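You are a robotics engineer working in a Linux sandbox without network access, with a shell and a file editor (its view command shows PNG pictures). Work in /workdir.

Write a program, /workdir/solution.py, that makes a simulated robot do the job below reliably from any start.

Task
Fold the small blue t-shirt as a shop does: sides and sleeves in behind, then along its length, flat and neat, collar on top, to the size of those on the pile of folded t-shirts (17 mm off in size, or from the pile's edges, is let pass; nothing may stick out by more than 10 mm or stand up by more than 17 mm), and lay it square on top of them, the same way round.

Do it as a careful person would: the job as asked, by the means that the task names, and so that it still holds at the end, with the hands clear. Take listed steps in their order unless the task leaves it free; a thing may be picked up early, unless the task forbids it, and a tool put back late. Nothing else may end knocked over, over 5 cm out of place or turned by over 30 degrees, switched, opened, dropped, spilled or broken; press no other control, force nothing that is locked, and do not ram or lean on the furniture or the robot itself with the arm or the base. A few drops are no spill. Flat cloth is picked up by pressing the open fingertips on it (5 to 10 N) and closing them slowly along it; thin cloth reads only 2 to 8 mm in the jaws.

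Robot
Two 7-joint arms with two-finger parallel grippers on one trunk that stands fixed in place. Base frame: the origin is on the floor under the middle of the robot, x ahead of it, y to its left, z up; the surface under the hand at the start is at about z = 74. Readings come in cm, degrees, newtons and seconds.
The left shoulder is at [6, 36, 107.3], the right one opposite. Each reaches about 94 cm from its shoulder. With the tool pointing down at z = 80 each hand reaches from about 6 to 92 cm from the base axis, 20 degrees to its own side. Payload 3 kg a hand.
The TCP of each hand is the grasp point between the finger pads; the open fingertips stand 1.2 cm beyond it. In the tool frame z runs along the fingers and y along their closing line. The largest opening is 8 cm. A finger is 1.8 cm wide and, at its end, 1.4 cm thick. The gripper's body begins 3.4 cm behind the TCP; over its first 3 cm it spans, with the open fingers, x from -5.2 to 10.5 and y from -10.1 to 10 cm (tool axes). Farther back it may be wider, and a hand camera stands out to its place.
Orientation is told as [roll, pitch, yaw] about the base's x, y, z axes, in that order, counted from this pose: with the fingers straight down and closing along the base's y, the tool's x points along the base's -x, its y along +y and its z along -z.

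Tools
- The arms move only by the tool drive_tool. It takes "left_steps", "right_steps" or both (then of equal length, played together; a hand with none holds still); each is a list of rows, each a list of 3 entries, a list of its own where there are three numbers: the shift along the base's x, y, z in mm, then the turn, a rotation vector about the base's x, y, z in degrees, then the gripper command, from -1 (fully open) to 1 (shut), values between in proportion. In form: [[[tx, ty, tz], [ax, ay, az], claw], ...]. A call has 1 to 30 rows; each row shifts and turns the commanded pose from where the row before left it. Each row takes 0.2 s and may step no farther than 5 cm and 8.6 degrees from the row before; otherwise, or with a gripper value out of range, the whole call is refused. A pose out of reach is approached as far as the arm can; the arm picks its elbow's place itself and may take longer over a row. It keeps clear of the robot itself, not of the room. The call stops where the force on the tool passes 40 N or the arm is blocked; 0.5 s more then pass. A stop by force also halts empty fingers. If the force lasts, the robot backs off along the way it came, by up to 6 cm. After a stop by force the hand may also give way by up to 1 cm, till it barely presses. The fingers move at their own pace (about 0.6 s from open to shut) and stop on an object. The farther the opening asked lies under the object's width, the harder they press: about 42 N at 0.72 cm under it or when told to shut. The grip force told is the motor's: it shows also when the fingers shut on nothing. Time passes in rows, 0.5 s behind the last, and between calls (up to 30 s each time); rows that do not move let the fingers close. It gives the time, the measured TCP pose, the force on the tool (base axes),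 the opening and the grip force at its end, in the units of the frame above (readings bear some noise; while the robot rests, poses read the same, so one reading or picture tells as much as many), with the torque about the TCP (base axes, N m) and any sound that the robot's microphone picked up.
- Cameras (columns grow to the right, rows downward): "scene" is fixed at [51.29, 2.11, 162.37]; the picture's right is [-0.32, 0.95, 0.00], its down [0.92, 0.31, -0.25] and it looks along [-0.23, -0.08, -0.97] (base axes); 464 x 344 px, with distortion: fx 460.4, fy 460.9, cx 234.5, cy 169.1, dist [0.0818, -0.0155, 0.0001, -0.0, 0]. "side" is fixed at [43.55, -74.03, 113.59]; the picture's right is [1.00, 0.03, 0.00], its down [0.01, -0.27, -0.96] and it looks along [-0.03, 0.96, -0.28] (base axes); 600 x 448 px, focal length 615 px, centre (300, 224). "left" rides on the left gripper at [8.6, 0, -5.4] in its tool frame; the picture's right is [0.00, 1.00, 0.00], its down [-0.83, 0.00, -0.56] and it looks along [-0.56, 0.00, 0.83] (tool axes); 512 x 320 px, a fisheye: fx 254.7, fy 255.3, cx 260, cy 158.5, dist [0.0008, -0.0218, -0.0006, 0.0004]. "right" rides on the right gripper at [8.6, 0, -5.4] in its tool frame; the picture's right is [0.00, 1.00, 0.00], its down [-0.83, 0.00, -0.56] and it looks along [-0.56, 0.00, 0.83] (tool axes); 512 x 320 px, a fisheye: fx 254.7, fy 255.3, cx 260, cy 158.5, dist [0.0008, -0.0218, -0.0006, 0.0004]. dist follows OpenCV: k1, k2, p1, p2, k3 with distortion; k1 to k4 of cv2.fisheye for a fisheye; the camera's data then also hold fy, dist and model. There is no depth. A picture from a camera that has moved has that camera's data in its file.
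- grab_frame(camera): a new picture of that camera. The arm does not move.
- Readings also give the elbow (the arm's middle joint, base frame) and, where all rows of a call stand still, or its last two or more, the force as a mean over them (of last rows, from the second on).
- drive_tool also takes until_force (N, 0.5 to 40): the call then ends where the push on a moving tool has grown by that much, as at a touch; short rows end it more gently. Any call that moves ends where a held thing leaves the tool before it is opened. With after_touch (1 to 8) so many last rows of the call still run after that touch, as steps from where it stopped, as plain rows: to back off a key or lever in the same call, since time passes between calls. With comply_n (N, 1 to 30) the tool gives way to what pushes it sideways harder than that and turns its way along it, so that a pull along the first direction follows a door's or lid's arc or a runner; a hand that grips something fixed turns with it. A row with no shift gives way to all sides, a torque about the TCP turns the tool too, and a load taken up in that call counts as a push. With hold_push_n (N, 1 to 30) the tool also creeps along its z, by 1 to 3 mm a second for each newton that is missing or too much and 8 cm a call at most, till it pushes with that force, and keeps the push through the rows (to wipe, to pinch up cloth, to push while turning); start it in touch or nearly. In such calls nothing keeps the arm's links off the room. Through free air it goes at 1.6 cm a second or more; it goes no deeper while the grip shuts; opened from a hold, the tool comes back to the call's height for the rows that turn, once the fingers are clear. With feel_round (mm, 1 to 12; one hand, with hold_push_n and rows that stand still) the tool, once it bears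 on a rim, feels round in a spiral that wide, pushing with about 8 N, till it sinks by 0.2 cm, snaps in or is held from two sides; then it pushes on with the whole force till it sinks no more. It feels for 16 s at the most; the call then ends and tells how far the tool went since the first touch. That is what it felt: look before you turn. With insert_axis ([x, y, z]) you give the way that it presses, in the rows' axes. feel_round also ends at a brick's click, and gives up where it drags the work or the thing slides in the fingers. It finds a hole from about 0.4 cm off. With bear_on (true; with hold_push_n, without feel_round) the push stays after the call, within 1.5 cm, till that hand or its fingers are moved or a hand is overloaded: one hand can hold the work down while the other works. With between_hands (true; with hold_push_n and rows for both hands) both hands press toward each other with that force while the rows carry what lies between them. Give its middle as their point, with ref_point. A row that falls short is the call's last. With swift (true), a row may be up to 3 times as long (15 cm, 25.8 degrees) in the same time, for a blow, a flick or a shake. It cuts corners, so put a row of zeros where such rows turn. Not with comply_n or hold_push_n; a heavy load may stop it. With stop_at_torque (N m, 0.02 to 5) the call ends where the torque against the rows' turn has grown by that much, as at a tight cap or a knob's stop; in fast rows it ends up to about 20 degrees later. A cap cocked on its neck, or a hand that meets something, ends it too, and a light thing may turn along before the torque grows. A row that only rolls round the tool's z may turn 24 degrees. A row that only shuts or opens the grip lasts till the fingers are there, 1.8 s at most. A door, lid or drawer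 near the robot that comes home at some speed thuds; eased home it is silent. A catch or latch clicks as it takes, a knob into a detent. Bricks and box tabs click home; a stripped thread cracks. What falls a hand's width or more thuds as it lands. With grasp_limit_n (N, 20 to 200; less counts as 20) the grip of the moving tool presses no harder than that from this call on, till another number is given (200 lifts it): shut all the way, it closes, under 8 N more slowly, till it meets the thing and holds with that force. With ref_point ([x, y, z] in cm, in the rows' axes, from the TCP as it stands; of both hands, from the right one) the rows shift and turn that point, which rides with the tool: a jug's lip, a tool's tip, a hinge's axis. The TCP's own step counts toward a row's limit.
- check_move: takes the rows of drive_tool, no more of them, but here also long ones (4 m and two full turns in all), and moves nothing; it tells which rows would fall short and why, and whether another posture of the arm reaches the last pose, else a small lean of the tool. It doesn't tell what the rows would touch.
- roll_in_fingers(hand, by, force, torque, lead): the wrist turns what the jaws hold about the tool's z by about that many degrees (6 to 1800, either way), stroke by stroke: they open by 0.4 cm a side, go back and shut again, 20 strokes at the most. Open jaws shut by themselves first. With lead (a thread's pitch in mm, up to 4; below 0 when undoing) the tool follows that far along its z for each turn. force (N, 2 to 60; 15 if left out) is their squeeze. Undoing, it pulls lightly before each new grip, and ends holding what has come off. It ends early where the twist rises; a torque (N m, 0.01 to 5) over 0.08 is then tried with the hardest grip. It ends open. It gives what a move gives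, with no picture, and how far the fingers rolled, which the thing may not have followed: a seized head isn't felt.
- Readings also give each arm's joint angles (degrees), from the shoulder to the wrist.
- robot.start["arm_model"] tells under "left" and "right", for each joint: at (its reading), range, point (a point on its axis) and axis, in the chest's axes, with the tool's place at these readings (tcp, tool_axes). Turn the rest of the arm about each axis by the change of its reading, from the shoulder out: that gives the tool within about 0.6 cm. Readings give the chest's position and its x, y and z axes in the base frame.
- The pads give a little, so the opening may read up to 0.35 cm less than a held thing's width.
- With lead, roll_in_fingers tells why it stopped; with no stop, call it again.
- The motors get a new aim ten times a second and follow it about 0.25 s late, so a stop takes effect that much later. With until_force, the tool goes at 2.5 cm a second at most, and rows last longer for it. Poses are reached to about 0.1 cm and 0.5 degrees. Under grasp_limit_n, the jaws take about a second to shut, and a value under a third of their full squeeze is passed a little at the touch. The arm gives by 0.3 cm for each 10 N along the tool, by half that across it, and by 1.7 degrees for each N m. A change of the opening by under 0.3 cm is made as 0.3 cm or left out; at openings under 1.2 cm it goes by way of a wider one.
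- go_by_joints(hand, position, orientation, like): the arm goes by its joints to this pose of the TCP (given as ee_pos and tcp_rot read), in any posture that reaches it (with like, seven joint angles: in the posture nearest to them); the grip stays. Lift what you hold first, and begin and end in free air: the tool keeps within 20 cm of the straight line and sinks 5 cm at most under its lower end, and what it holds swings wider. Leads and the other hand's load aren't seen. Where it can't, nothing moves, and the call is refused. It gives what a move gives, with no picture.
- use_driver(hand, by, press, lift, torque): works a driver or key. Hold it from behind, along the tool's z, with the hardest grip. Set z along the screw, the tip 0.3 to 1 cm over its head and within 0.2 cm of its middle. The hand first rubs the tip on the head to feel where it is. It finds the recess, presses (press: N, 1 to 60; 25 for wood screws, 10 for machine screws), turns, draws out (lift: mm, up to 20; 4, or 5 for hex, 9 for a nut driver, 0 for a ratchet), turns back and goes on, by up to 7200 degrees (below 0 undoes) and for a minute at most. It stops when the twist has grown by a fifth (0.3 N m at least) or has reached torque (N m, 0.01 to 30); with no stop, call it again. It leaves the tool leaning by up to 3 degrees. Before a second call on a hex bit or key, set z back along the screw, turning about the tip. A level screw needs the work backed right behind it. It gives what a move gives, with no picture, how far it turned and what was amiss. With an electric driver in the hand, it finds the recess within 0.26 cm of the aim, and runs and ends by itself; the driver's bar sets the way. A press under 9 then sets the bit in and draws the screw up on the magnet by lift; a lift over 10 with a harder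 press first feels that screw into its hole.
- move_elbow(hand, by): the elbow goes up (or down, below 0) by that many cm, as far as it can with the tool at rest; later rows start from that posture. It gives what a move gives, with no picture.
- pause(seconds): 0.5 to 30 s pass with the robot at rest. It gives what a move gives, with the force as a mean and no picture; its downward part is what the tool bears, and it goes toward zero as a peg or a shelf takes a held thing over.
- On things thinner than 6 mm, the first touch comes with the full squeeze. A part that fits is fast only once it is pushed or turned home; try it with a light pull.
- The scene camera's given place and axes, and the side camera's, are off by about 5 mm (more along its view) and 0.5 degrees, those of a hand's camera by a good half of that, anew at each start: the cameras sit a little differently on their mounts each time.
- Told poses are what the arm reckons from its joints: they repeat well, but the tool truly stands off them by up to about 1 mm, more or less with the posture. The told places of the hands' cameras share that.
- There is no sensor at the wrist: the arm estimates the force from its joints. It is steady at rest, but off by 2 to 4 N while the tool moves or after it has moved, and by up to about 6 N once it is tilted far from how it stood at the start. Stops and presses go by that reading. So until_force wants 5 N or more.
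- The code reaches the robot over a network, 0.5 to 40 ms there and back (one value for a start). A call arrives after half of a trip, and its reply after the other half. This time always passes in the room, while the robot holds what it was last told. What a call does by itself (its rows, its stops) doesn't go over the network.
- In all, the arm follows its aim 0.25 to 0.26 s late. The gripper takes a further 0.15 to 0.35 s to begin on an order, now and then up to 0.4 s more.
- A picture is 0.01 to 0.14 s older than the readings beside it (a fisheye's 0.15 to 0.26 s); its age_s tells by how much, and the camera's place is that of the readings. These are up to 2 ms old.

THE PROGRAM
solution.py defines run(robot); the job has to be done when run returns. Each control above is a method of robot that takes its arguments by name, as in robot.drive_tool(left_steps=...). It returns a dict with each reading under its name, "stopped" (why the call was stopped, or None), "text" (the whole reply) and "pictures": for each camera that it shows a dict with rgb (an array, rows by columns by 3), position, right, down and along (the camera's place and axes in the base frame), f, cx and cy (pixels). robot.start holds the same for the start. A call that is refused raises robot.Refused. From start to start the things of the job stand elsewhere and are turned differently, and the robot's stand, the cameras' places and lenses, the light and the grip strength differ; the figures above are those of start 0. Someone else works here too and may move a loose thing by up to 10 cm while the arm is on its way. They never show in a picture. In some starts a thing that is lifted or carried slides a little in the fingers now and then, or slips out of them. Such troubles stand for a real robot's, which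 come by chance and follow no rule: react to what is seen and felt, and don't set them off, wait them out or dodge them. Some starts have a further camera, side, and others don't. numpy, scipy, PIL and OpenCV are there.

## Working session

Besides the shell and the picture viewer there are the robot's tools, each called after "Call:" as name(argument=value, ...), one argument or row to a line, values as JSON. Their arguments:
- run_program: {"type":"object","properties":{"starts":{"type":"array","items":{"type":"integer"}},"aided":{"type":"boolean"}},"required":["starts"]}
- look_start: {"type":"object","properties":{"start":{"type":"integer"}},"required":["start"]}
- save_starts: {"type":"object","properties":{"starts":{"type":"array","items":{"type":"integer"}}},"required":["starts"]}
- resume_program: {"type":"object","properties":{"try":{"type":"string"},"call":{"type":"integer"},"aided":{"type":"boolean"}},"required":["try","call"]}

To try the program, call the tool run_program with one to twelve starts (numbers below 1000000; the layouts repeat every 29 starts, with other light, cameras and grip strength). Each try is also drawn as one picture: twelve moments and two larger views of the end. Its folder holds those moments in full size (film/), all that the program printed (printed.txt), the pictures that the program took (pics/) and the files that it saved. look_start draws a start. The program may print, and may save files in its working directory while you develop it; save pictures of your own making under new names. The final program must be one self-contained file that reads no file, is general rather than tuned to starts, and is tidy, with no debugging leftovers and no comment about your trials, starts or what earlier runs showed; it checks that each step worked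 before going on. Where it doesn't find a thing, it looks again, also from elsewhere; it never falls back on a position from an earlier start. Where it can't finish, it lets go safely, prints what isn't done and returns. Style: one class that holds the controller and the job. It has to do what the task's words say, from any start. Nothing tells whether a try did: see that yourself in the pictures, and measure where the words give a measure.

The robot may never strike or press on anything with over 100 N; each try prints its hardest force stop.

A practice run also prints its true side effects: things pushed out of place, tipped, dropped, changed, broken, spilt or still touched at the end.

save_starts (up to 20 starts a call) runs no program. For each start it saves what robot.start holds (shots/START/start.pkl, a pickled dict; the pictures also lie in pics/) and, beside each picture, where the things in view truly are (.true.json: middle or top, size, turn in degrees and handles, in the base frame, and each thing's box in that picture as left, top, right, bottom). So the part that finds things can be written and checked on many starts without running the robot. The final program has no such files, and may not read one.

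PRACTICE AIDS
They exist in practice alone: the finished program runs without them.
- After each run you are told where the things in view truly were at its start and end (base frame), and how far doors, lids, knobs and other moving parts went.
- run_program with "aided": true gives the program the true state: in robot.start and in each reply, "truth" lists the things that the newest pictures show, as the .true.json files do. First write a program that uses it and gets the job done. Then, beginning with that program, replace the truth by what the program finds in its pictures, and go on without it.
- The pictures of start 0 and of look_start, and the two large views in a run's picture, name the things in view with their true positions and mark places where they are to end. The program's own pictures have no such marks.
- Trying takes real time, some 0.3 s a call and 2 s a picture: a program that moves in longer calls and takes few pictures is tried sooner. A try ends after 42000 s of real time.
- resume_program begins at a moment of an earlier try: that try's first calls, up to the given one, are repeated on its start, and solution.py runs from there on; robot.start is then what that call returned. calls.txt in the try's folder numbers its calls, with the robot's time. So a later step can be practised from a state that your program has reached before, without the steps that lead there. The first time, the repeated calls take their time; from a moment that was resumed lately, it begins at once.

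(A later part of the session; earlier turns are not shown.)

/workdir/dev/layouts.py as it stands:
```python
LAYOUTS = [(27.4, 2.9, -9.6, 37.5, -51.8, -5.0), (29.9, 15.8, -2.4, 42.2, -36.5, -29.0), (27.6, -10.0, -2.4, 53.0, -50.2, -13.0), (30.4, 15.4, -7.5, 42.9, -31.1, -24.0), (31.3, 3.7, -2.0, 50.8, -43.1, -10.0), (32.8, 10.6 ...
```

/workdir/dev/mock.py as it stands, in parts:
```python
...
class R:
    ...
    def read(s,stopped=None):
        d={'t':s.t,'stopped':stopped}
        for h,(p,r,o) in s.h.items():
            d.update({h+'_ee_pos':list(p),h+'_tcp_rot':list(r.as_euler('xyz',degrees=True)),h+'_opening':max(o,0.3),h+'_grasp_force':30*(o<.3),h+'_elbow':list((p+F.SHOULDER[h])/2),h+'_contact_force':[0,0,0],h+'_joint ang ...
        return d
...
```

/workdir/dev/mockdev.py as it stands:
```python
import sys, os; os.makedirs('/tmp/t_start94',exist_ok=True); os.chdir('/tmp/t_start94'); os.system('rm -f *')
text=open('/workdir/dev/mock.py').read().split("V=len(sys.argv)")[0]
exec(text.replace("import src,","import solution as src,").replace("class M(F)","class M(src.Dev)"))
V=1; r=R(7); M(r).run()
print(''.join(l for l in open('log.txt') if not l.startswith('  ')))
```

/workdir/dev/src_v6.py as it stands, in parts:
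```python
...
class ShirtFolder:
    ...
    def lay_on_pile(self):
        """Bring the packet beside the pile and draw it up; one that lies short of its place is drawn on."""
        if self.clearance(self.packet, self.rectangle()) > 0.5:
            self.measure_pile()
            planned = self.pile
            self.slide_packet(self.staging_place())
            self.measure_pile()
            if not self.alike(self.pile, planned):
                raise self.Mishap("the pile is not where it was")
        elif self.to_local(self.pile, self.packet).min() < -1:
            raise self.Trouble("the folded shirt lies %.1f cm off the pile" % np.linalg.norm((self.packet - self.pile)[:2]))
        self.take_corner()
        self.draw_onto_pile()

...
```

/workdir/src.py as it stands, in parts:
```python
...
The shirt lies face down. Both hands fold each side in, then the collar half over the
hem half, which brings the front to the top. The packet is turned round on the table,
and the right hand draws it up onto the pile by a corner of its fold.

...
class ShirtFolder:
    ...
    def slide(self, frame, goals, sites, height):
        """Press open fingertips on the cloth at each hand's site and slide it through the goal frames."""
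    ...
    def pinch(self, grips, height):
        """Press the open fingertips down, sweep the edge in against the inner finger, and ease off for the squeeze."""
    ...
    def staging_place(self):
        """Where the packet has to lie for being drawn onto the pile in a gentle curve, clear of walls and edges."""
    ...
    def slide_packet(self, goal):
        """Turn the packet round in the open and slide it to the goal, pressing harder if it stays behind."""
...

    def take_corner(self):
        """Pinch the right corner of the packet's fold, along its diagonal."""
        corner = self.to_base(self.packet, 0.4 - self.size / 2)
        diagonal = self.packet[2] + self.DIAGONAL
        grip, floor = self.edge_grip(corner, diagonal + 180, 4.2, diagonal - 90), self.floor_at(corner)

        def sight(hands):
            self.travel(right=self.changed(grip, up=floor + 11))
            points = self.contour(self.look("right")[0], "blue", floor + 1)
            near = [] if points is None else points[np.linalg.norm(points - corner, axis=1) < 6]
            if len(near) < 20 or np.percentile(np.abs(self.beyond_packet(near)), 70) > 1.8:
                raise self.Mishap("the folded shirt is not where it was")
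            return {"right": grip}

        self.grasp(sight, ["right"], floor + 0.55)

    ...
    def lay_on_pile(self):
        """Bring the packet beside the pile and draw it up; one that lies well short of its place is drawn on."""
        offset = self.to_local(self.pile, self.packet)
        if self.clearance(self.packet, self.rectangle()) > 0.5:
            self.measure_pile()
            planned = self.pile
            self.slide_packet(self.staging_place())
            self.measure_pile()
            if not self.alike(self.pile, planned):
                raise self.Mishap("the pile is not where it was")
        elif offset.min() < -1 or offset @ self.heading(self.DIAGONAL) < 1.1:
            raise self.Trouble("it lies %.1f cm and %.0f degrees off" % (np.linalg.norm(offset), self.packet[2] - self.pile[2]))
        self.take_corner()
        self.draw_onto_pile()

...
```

View /tmp/m.png

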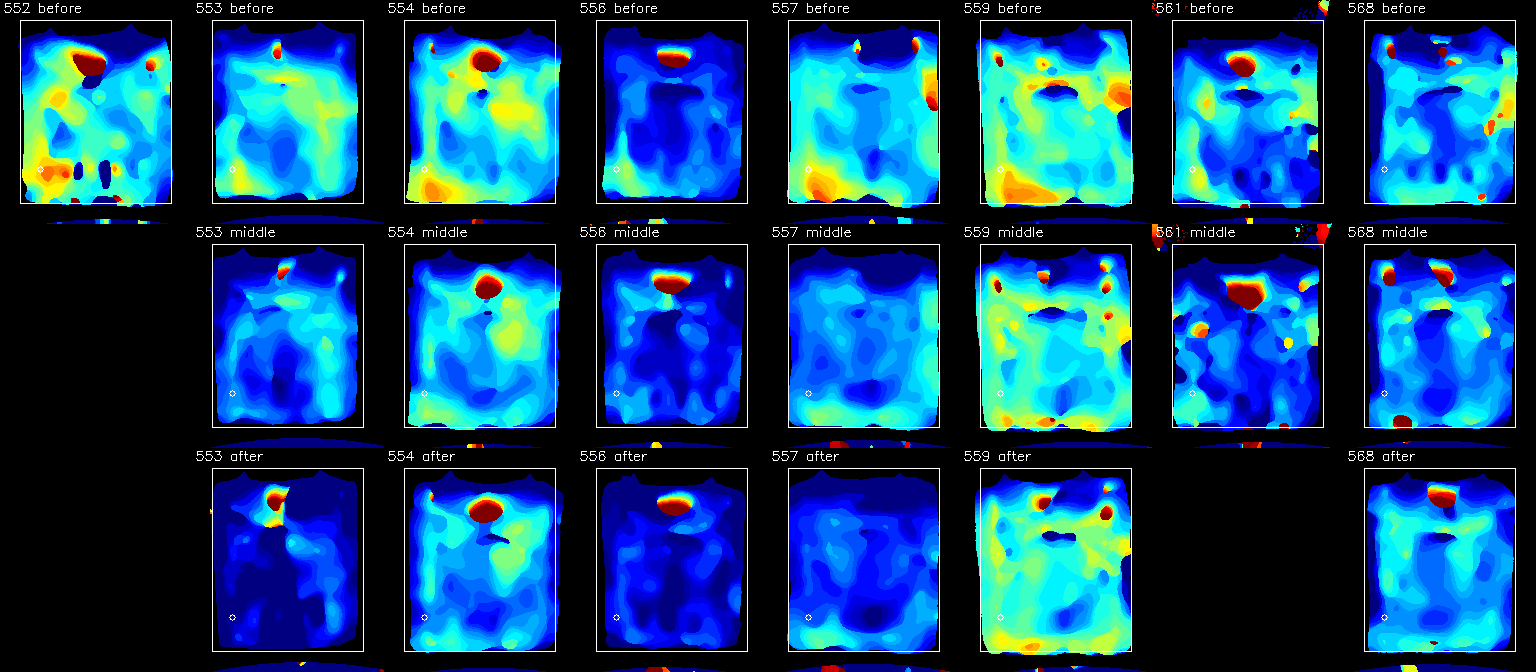

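```bash
cd /workdir && python3 - <<'EOF'
s=open('src.py').read()
def rep(a,b):
    global s
    assert s.count(a)==1,a
    s=s.replace(a,b)
rep('''    def take_corner(self):
''','''    def press_fold(self):
        """Press the left corner of the packet's fold flat; the right one is flattened by the pinch."""
        self.slide(self.packet, [self.packet], {"right": (2.6 - self.size[0] / 2, 1.4, 0)}, 0.7)

    def take_corner(self):
''')
rep('''            self.slide_packet(self.staging_place())
''','''            self.slide_packet(self.staging_place())
            self.press_fold()
''')
rep('''The packet is turned round on the table,
and the right hand draws it up onto the pile by a corner of its fold.''','''The packet is turned round on the table
and its fold pressed flat, and the right hand draws it up onto the pile by a corner.''')
rep('''one that lies well short of its place is drawn on."""''','''one that lies short of its place is drawn on."""''')
open('src.py','w').write(s)
EOF
diff dev/src_v13.py src.py; cp src.py dev/src_v14.py; echo 'VARIANTS = {}' > dev/novar.py; cat src.py dev/novar.py dev/tail.py > solution.py; python3 dev/mockdev.py | tail -8 | cut -c1-160; timeout 500 python3 dev/mock.py 0 1 3 5 7 10 13 19 27 2>&1 | grep -v -E "^    (tail|better)" | cut -c1-230
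```

```text
4,5c4,5
< hem half, which brings the front to the top. The packet is turned round on the table,
< and the right hand draws it up onto the pile by a corner of its fold.
---
> hem half, which brings the front to the top. The packet is turned round on the table
> and its fold pressed flat, and the right hand draws it up onto the pile by a corner.
843a844,847
>     def press_fold(self):
>         """Press the left corner of the packet's fold flat; the right one is flattened by the pinch."""
>         self.slide(self.packet, [self.packet], {"right": (2.6 - self.size[0] / 2, 1.4, 0)}, 0.7)
> 
908c912
<         """Bring the packet beside the pile and draw it up; one that lies well short of its place is drawn on."""
---
>         """Bring the packet beside the pile and draw it up; one that lies short of its place is drawn on."""
913a918
>             self.press_fold()
917c922
<         elif offset.min() < -1 or offset @ self.heading(self.DIAGONAL) < 2:
---
>         elif offset.min() < -1 or offset @ self.heading(self.DIAGONAL) < 1.1:
tail [24.5 -0.4] 0.63
tail [19.5  3.4] 4.4
tail [14.5 -3. ] -1.92
lay_on_pile None
square_up [ 59.4 -35.4 -31. ] [18.7 18.8]
measure_folded blue [ 59.4 -35.4 -31. ] [22.7 18.9]
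lies_on_pile True

    stage [ 62.3 -31.6  10. ] bend 15
The shirt lies on the pile, folded to 22.7 by 18.9 cm; the pile measures 22.9 by 18.9 cm.
0 t=130 cpu 6 far 64.3pinch 60.1letgo2 near 23.9letgo2 24.0drag gap 5.3 letgo2 ARMS
    stage [ 73.1 -28.2 -13.9] bend 15
The shirt lies on the pile, folded to 22.7 by 18.9 cm; the pile measures 22.9 by 18.9 cm.
1 t=147 cpu 7 far 65.7pinch 69.0pinch near 23.9letgo2 20.2letgo1 gap 5.2 letgo2 ARMS
    stage [ 73.  -20.1  -9. ] bend 15
The shirt lies on the pile, folded to 22.7 by 18.9 cm; the pile measures 22.9 by 18.9 cm.
3 t=137 cpu 6 far 66.1pinch 69.0letgo2 near 23.9letgo2 21.0letgo1 gap 5.3 letgo2 ARMS
    stage [66.1 -2.9 33. ] bend 15
The shirt lies on the pile, folded to 22.6 by 18.9 cm; the pile measures 22.9 by 18.9 cm.
5 t=135 cpu 5 far 63.7pinch 69.4pinch near 23.9letgo2 29.4letgo1 gap 5.4 letgo2 ARMS
    stage [ 89.4 -27.1  -6.1] bend 25
The shirt lies on the pile, folded to 22.7 by 18.9 cm; the pile measures 22.9 by 18.9 cm.
7 t=141 cpu 6 far 65.8pinch 69.4pinch near 24.0letgo2 30.8letgo1 gap 5.6 letgo2 ARMS
    stage [ 63.4 -19.7  14. ] bend 15
The shirt lies on the pile, folded to 22.6 by 18.9 cm; the pile measures 22.9 by 19.0 cm.
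10 t=137 cpu 5 far 61.6pinch 69.0pinch near 23.9letgo2 24.0drag gap 5.0 letgo2 ARMS
    stage [57.  -3.6 26. ] bend 15
The shirt lies on the pile, folded to 22.7 by 18.9 cm; the pile measures 22.9 by 18.9 cm.
13 t=143 cpu 5 far 66.1pinch 69.0letgo2 near 23.9letgo2 21.7letgo1 gap 5.2 letgo2 ARMS
    stage [ 82.6 -12.9  21.1] bend 15
The shirt lies on the pile, folded to 22.6 by 18.9 cm; the pile measures 22.9 by 18.9 cm.
19 t=126 cpu 5 far 69.2pinch 71.5pinch near 26.3letgo2 35.3after gap 5.8 turn0 ARMS letgo21:13.6 letgo22:14.2
    stage [ 83.6 -11.6  17. ] bend 15
The shirt lies on the pile, folded to 22.7 by 19.0 cm; the pile measures 22.9 by 18.9 cm.
27 t=138 cpu 6 far 68.3pinch 70.2pinch near 25.5letgo2 34.2after gap 5.8 turn0 ARMS letgo22:14.8
```

Call:
run_program(
  starts=[580,581,582,583,585,587,588,590,593,595,597,599],
  aided=true,
)

```text
start 580: the program ran to its end; ended at 167 s after 100 calls; force stops 0; side effects: none; picture: runs/047_start580/film.png
truly, at the start (base frame, cm): small blue t-shirt middle [50.2, -0.9, 74.2], its own corners (two of the hem, then the upper outer ends) [[24.6, -13.5, 74.2], [30.1, 19.4, 74.2], [65.7, 22.1, 74.3], [57.2, -27.6, 74.3]], the middle of its top edge [70.2, -4.3, 74.2], 100% lying open; folded red t-shirt middle [37.5, -51.8, 77.1], turned -95.0 degrees; folded yellow t-shirt middle [37.4, -51.9, 75.0], turned -98.0 degrees
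truly, at the end (base frame, cm): small blue t-shirt middle [35.6, -51.4, 79.3], its own corners (two of the hem, then the upper outer ends) [[43.4, -50.5, 79.1], [42.6, -53.9, 79.1], [40.6, -46.9, 79.2], [39.2, -56.9, 79.8]], the middle of its top edge [47.6, -51.1, 78.3], 28% lying open; folded red t-shirt middle [37.5, -51.8, 77.1], turned -95.0 degrees; folded yellow t-shirt middle [37.4, -51.9, 75.0], turned -98.0 degrees
The shirt lies on the pile, folded to 23.1 by 18.3 cm; the pile measures 22.9 by 19.0 cm.

start 581: the program ran to its end; ended at 184 s after 105 calls; force stops 0; side effects: none; picture: runs/047_start581/film.png
truly, at the start (base frame, cm): small blue t-shirt middle [53.0, 14.8, 74.2], its own corners (two of the hem, then the upper outer ends) [[29.2, -0.9, 74.2], [30.6, 32.4, 74.2], [65.6, 39.5, 74.3], [63.4, -10.9, 74.3]], the middle of its top edge [73.3, 13.9, 74.2], 100% lying open; folded red t-shirt middle [42.2, -36.5, 77.1], turned -119.0 degrees; folded yellow t-shirt middle [42.0, -35.7, 75.0], turned -121.0 degrees
truly, at the end (base frame, cm): small blue t-shirt middle [41.6, -36.2, 79.3], its own corners (two of the hem, then the upper outer ends) [[50.1, -38.7, 79.2], [47.2, -42.5, 79.0], [47.8, -34.3, 79.3], [42.1, -42.7, 79.7]], the middle of its top edge [51.8, -41.5, 78.3], 28% lying open; folded red t-shirt middle [42.2, -36.5, 77.1], turned -119.0 degrees; folded yellow t-shirt middle [42.0, -35.7, 75.0], turned -121.0 degrees
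The shirt lies on the pile, folded to 22.6 by 18.8 cm; the pile measures 23.2 by 19.2 cm.

start 582: the program ran to its end; ended at 169 s after 101 calls; force stops 0; side effects: none; picture: runs/047_start582/film.png
truly, at the start (base frame, cm): small blue t-shirt middle [50.8, -10.9, 74.2], its own corners (two of the hem, then the upper outer ends) [[27.0, -26.6, 74.2], [28.3, 6.6, 74.2], [63.3, 13.8, 74.3], [61.3, -36.6, 74.3]], the middle of its top edge [71.1, -11.8, 74.2], 100% lying open; folded red t-shirt middle [53.0, -50.2, 77.1], turned -103.0 degrees; folded yellow t-shirt middle [52.8, -50.1, 75.0], turned -105.0 degrees
truly, at the end (base frame, cm): small blue t-shirt middle [52.6, -50.3, 79.2], its own corners (two of the hem, then the upper outer ends) [[61.4, -50.1, 79.1], [59.7, -54.2, 79.0], [57.8, -47.0, 79.2], [54.9, -55.6, 79.5]], the middle of its top edge [63.6, -53.2, 78.3], 29% lying open; folded red t-shirt middle [53.0, -50.2, 77.1], turned -103.0 degrees; folded yellow t-shirt middle [52.8, -50.1, 75.0], turned -105.0 degrees
The shirt lies on the pile, folded to 22.4 by 18.9 cm; the pile measures 22.9 by 18.9 cm.

start 583: the program ran to its end; ended at 168 s after 99 calls; force stops 0; side effects: none; picture: runs/047_start583/film.png
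truly, at the start (base frame, cm): small blue t-shirt middle [53.3, 12.4, 74.2], its own corners (two of the hem, then the upper outer ends) [[28.2, -1.1, 74.2], [32.5, 31.9, 74.2], [68.0, 35.9, 74.3], [61.2, -14.1, 74.2]], the middle of its top edge [73.4, 9.7, 74.2], 100% lying open; folded red t-shirt middle [42.9, -31.1, 77.1], turned -114.0 degrees; folded yellow t-shirt middle [42.7, -30.2, 75.0], turned -117.0 degrees
truly, at the end (base frame, cm): small blue t-shirt middle [42.2, -31.0, 79.3], its own corners (two of the hem, then the upper outer ends) [[50.7, -33.0, 79.6], [48.2, -35.9, 79.0], [48.3, -28.5, 79.2], [42.9, -37.4, 79.7]], the middle of its top edge [52.4, -35.7, 78.3], 28% lying open; folded red t-shirt middle [42.9, -31.1, 77.1], turned -114.0 degrees; folded yellow t-shirt middle [42.7, -30.2, 75.0], turned -117.0 degrees
The shirt lies on the pile, folded to 22.1 by 18.3 cm; the pile measures 22.8 by 18.9 cm.

start 585: the program ran to its end; ended at 175 s after 102 calls; force stops 0; side effects: none; picture: runs/047_start585/film.png
truly, at the start (base frame, cm): small blue t-shirt middle [55.9, 11.6, 74.2], its own corners (two of the hem, then the upper outer ends) [[33.5, -6.1, 74.2], [32.0, 27.2, 74.2], [66.2, 37.4, 74.3], [68.5, -13.1, 74.3]], the middle of its top edge [76.2, 12.5, 74.2], 100% lying open; folded red t-shirt middle [51.0, -31.2, 77.1], turned -72.0 degrees; folded yellow t-shirt middle [50.8, -30.6, 75.0], turned -74.0 degrees
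truly, at the end (base frame, cm): small blue t-shirt middle [50.4, -31.5, 79.4], its own corners (two of the hem, then the upper outer ends) [[57.9, -27.3, 79.1], [58.3, -30.0, 78.8], [53.9, -25.0, 79.2], [54.9, -34.7, 79.9]], the middle of its top edge [61.0, -27.6, 78.3], 28% lying open; folded red t-shirt middle [51.0, -31.2, 77.1], turned -72.0 degrees; folded yellow t-shirt middle [50.8, -30.6, 75.0], turned -74.0 degrees
The shirt lies on the pile, folded to 21.9 by 18.3 cm; the pile measures 22.6 by 18.7 cm.

start 587: the program ran to its end; ended at 173 s after 103 calls; force stops 0; side effects: none; picture: runs/047_start587/film.png
truly, at the start (base frame, cm): small blue t-shirt middle [60.2, 17.3, 74.2], its own corners (two of the hem, then the upper outer ends) [[40.9, -3.7, 74.2], [34.1, 28.9, 74.2], [66.3, 44.4, 74.3], [76.6, -5.1, 74.3]], the middle of its top edge [80.1, 21.4, 74.2], 100% lying open; folded red t-shirt middle [59.4, -35.4, 77.1], turned -121.0 degrees; folded yellow t-shirt middle [59.2, -34.6, 75.0], turned -124.0 degrees
truly, at the end (base frame, cm): small blue t-shirt middle [58.6, -34.3, 79.3], its own corners (two of the hem, then the upper outer ends) [[66.4, -37.2, 79.5], [64.9, -39.2, 79.4], [65.1, -32.6, 79.2], [58.6, -41.0, 79.5]], the middle of its top edge [68.6, -39.9, 78.3], 28% lying open; folded red t-shirt middle [59.4, -35.4, 77.1], turned -121.0 degrees; folded yellow t-shirt middle [59.2, -34.6, 75.0], turned -124.0 degrees
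The shirt lies on the pile, folded to 22.4 by 18.2 cm; the pile measures 22.6 by 18.8 cm.

start 588: the program ran to its end; ended at 163 s after 102 calls; force stops 0; side effects: none; picture: runs/047_start588/film.png
truly, at the start (base frame, cm): small blue t-shirt middle [57.5, -2.0, 74.2], its own corners (two of the hem, then the upper outer ends) [[33.9, -18.0, 74.2], [34.9, 15.3, 74.2], [69.7, 22.8, 74.3], [68.2, -27.6, 74.3]], the middle of its top edge [77.8, -2.6, 74.2], 100% lying open; folded red t-shirt middle [54.1, -39.0, 77.1], turned -64.0 degrees; folded yellow t-shirt middle [53.8, -39.0, 75.0], turned -67.0 degrees
truly, at the end (base frame, cm): small blue t-shirt middle [53.4, -39.1, 79.3], its own corners (two of the hem, then the upper outer ends) [[60.1, -34.0, 79.2], [61.5, -37.9, 79.0], [55.5, -32.6, 79.3], [58.7, -42.4, 79.5]], the middle of its top edge [63.5, -33.4, 78.3], 29% lying open; folded red t-shirt middle [54.1, -39.0, 77.1], turned -64.0 degrees; folded yellow t-shirt middle [53.8, -39.0, 75.0], turned -67.0 degrees
The shirt lies on the pile, folded to 22.9 by 18.8 cm; the pile measures 23.1 by 19.1 cm.

start 590: the program ran to its end; ended at 170 s after 99 calls; force stops 0; side effects: none; picture: runs/047_start590/film.png
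truly, at the start (base frame, cm): small blue t-shirt middle [52.2, 9.3, 74.2], its own corners (two of the hem, then the upper outer ends) [[29.6, -8.1, 74.2], [28.6, 25.2, 74.2], [62.9, 34.9, 74.3], [64.5, -15.6, 74.3]], the middle of its top edge [72.5, 9.9, 74.2], 100% lying open; folded red t-shirt middle [40.0, -41.6, 77.1], turned -91.0 degrees
truly, at the end (base frame, cm): small blue t-shirt middle [39.3, -41.0, 79.3], its own corners (two of the hem, then the upper outer ends) [[47.7, -39.5, 79.4], [47.5, -42.3, 79.1], [43.6, -36.1, 79.2], [42.9, -45.7, 79.4]], the middle of its top edge [50.4, -41.6, 78.3], 27% lying open; folded red t-shirt middle [40.0, -41.7, 77.1], turned -91.0 degrees; folded yellow t-shirt middle [39.8, -41.5, 75.0], turned -94.0 degrees
The shirt lies on the pile, folded to 22.3 by 18.3 cm; the pile measures 22.9 by 18.9 cm.

start 593: the program ran to its end; ended at 181 s after 104 calls; force stops 0; side effects: none; picture: runs/047_start593/film.png
truly, at the start (base frame, cm): small blue t-shirt middle [50.2, 17.1, 74.2], its own corners (two of the hem, then the upper outer ends) [[25.0, 3.8, 74.2], [29.6, 36.8, 74.2], [65.0, 40.5, 74.3], [58.1, -9.5, 74.3]], the middle of its top edge [70.3, 14.3, 74.2], 100% lying open; folded red t-shirt middle [38.6, -29.9, 77.1], turned -79.0 degrees; folded yellow t-shirt middle [38.5, -29.0, 75.0], turned -82.0 degrees
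truly, at the end (base frame, cm): small blue t-shirt middle [38.5, -29.9, 79.3], its own corners (two of the hem, then the upper outer ends) [[46.2, -27.9, 79.4], [47.0, -28.8, 79.1], [41.7, -25.0, 79.0], [43.2, -34.3, 79.5]], the middle of its top edge [49.4, -28.7, 78.3], 28% lying open; folded red t-shirt middle [38.6, -29.9, 77.1], turned -79.0 degrees; folded yellow t-shirt middle [38.5, -29.0, 75.0], turned -82.0 degrees
The shirt lies on the pile, folded to 22.3 by 18.4 cm; the pile measures 23.0 by 19.1 cm.

start 595: the program ran to its end; ended at 158 s after 99 calls; force stops 0; side effects: none; picture: runs/047_start595/film.png
truly, at the start (base frame, cm): small blue t-shirt middle [56.9, 0.7, 74.2], its own corners (two of the hem, then the upper outer ends) [[35.8, -18.4, 74.2], [32.0, 14.7, 74.2], [65.5, 27.1, 74.3], [71.2, -23.0, 74.3]], the middle of its top edge [77.1, 3.0, 74.2], 100% lying open; folded red t-shirt middle [44.4, -49.2, 77.1], turned -62.0 degrees; folded yellow t-shirt middle [44.0, -49.3, 75.0], turned -65.0 degrees
truly, at the end (base frame, cm): small blue t-shirt middle [43.7, -49.7, 79.3], its own corners (two of the hem, then the upper outer ends) [[49.6, -44.2, 79.2], [51.4, -47.6, 79.0], [44.9, -44.0, 79.3], [49.5, -52.2, 79.6]], the middle of its top edge [54.3, -44.9, 78.3], 29% lying open; folded red t-shirt middle [44.4, -49.2, 77.1], turned -62.0 degrees; folded yellow t-shirt middle [44.0, -49.3, 75.0], turned -65.0 degrees
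The shirt lies on the pile, folded to 23.0 by 19.0 cm; the pile measures 23.1 by 19.1 cm.

start 597: the program ran to its end; ended at 169 s after 100 calls; force stops 0; side effects: none; picture: runs/047_start597/film.png
truly, at the start (base frame, cm): small blue t-shirt middle [49.4, -4.8, 74.2], its own corners (two of the hem, then the upper outer ends) [[26.8, -22.2, 74.2], [25.7, 11.1, 74.2], [60.1, 20.8, 74.3], [61.7, -29.6, 74.3]], the middle of its top edge [69.7, -4.1, 74.2], 100% lying open; folded red t-shirt middle [45.8, -50.6, 77.1], turned -113.0 degrees; folded yellow t-shirt middle [45.6, -49.7, 75.0], turned -116.0 degrees
truly, at the end (base frame, cm): small blue t-shirt middle [45.7, -50.4, 79.4], its own corners (two of the hem, then the upper outer ends) [[53.7, -53.2, 79.6], [51.7, -54.0, 79.1], [51.6, -48.2, 79.1], [47.1, -56.1, 80.0]], the middle of its top edge [56.2, -54.4, 78.3], 28% lying open; folded red t-shirt middle [45.8, -50.6, 77.1], turned -113.0 degrees; folded yellow t-shirt middle [45.6, -49.7, 75.0], turned -116.0 degrees
The shirt lies on the pile, folded to 22.2 by 18.9 cm; the pile measures 23.0 by 19.1 cm.

start 599: the program ran to its end; ended at 164 s after 97 calls; force stops 0; side effects: none; picture: runs/047_start599/film.png
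truly, at the start (base frame, cm): small blue t-shirt middle [60.4, 5.4, 74.2], its own corners (two of the hem, then the upper outer ends) [[37.0, -10.9, 74.2], [37.6, 22.4, 74.2], [72.3, 30.4, 74.3], [71.5, -20.0, 74.3]], the middle of its top edge [80.7, 5.0, 74.2], 100% lying open; folded red t-shirt middle [62.0, -37.5, 77.1], turned -84.0 degrees; folded yellow t-shirt middle [62.0, -36.8, 75.0], turned -87.0 degrees
truly, at the end (base frame, cm): small blue t-shirt middle [61.0, -37.6, 79.2], its own corners (two of the hem, then the upper outer ends) [[68.0, -35.3, 79.0], [68.2, -40.4, 79.0], [65.0, -32.7, 79.2], [65.6, -41.8, 79.5]], the middle of its top edge [73.0, -36.0, 78.3], 30% lying open; folded red t-shirt middle [62.0, -37.5, 77.1], turned -84.0 degrees; folded yellow t-shirt middle [62.0, -36.8, 75.0], turned -87.0 degrees
The shirt lies on the pile, folded to 23.5 by 19.4 cm; the pile measures 23.2 by 19.2 cm.
```

```bash
cd /workdir && cp src.py solution.py && for d in runs/047_*; do echo -n "${d##*start}: "; grep -E "Tblue" $d/log.txt | sed -E 's/.*Tblue \[ *([-0-9.]+) +([-0-9.]+) +([-0-9.]+) *\].*top ([0-9.]+).*/\3 \4/' | awk '{f=($1>78.5&&$2<83)?78.2:74; if($2-f<6&&$2-f>1.5) printf " %.1f",$2-f}'; echo -n "  pinch "; grep "^pinch" $d/log.txt | tail -1; done; python3 dev/endstats.py runs/047_*; rm -f /tmp/m.png; python3 dev/endview.py runs/047_*
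```

```text
580:  2.0 2.0 2.5 2.5 3.9 3.9 3.8 3.8 3.3 3.3 3.5  pinch pinch [(0.5, 37.9)]
581:  2.1 2.1 2.1 2.1 3.5 3.5 3.3 3.3 3.2 3.2 3.1  pinch pinch [(0.67, 19.1)]
582:  2.2 2.2 2.4 2.5 3.5 3.5 3.3 3.3 3.0 3.0 3.3  pinch pinch [(0.56, 24.0)]
583:  2.1 2.1 2.2 2.2 3.7 3.7 3.6 3.6 3.3 3.3 3.1  pinch pinch [(0.62, 25.5)]
585:  2.0 2.0 2.1 2.1 3.1 3.1 3.1 3.1 3.0 3.0 3.2  pinch pinch [(0.71, 19.2)]
587:  2.1 2.1 2.2 2.2 3.8 3.8 3.6 3.6 3.3 3.3 3.1  pinch pinch [(0.5, 33.1)]
588:  2.1 2.1 2.1 2.1 3.5 3.5 3.5 3.3 3.1 3.1 3.1  pinch pinch [(0.57, 20.2)]
590:  2.2 2.2 2.3 2.3 3.7 3.7 3.5 3.5 3.3 3.3 3.3  pinch pinch [(0.48, 42.0)]
593:  2.1 2.1 2.2 2.2 3.8 3.8 3.8 3.8 3.3 3.3 3.2  pinch pinch [(0.6, 18.5)]
595:  2.1 2.1 2.2 2.2 3.3 3.3 3.3 3.3 3.2 3.2 3.3  pinch pinch [(0.54, 41.7)]
597:  2.1 2.1 2.4 2.3 3.7 3.7 3.7 3.7 3.4 3.4 3.3  pinch pinch [(0.42, 28.8)]
599:  2.1 2.1 2.3 2.3 3.6 3.6 3.5 3.5 3.3 3.3 3.2  pinch pinch [(0.57, 43.7)]
start  L   heading  left(fold,collar) right(fold,collar) fold collar | length width
580  0 [+3.0 -0.4 +0.4 -0.1 -0.8 +1.5 -0.9 +0.2 -0.6]
581  1 [-1.5 +0.1 -0.3 +0.0 +0.3 -0.5 +0.7 -0.4 -0.1]
582  2 [-1.4 -0.2 -0.7 +0.5 +0.6 -0.8 +0.9 -0.6 +0.0]
583  3 [-0.9 -0.5 -0.5 -0.3 -0.1 +0.1 -0.4 -0.8 -0.7]
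585  5 [-0.1 -0.4 -0.1 -0.5 -0.2 -0.1 -0.6 -1.0 -0.6]
587  7 [+2.2 -0.3 +0.2 -0.4 -0.8 +0.2 -0.4 -0.6 -0.7]
588  8 [+1.3 +0.3 +0.5 -0.3 -0.6 +0.1 -0.1 -0.1 -0.2]
590 10 [-0.8 +0.1 -0.1 -0.5 -0.3 -0.4 +0.1 -0.6 -0.6]
593 13 [-2.6 -0.5 -0.8 -0.4 +0.5 -0.4 -0.1 -0.7 -0.6]
595 15 [-0.9 -0.1 -0.6 +0.6 +0.5 +0.4 +0.1 +0.1 +0.1]
597 17 [-1.8 +0.4 +0.0 -0.4 +0.1 -0.6 +0.6 -0.7 -0.0]
599 19 [+0.2 +0.4 +0.3 +0.2 +0.2 +0.3 +0.6 +0.5 +0.4]
mean   [-0.3 -0.1 -0.1 -0.1 -0.0 -0.0 +0.0 -0.4 -0.3]
std    [+1.6 +0.3 +0.4 +0.4 +0.5 +0.6 +0.5 +0.4 +0.4]
```

View /tmp/m.png

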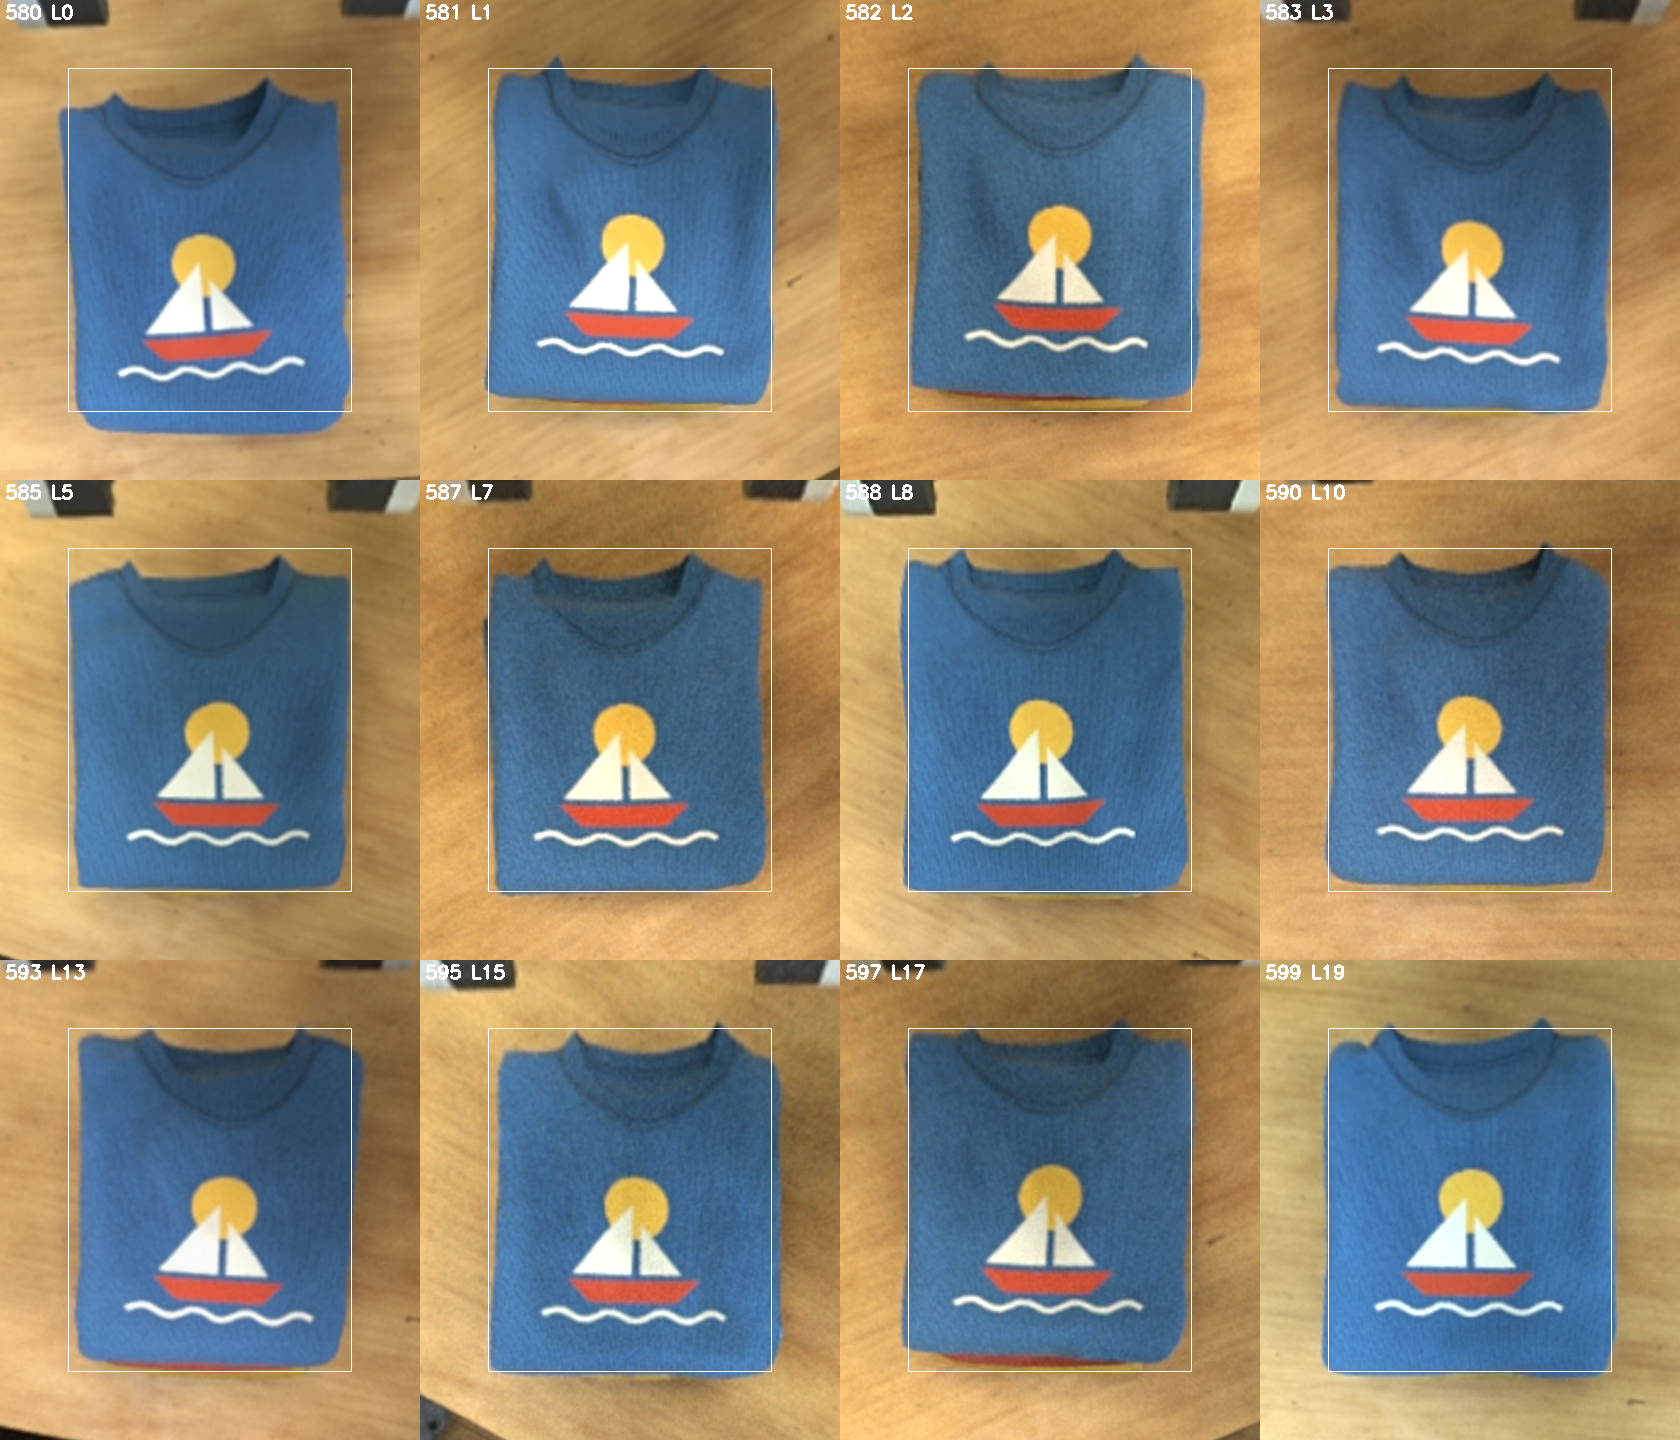

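```bash
cd /workdir && cmp solution.py dev/src_v14.py && echo "clean v14"; ls runs | grep -E "start(609|612|613|615|620|621|625|627|630|633|634|636)$"
```

```text
clean v14
```

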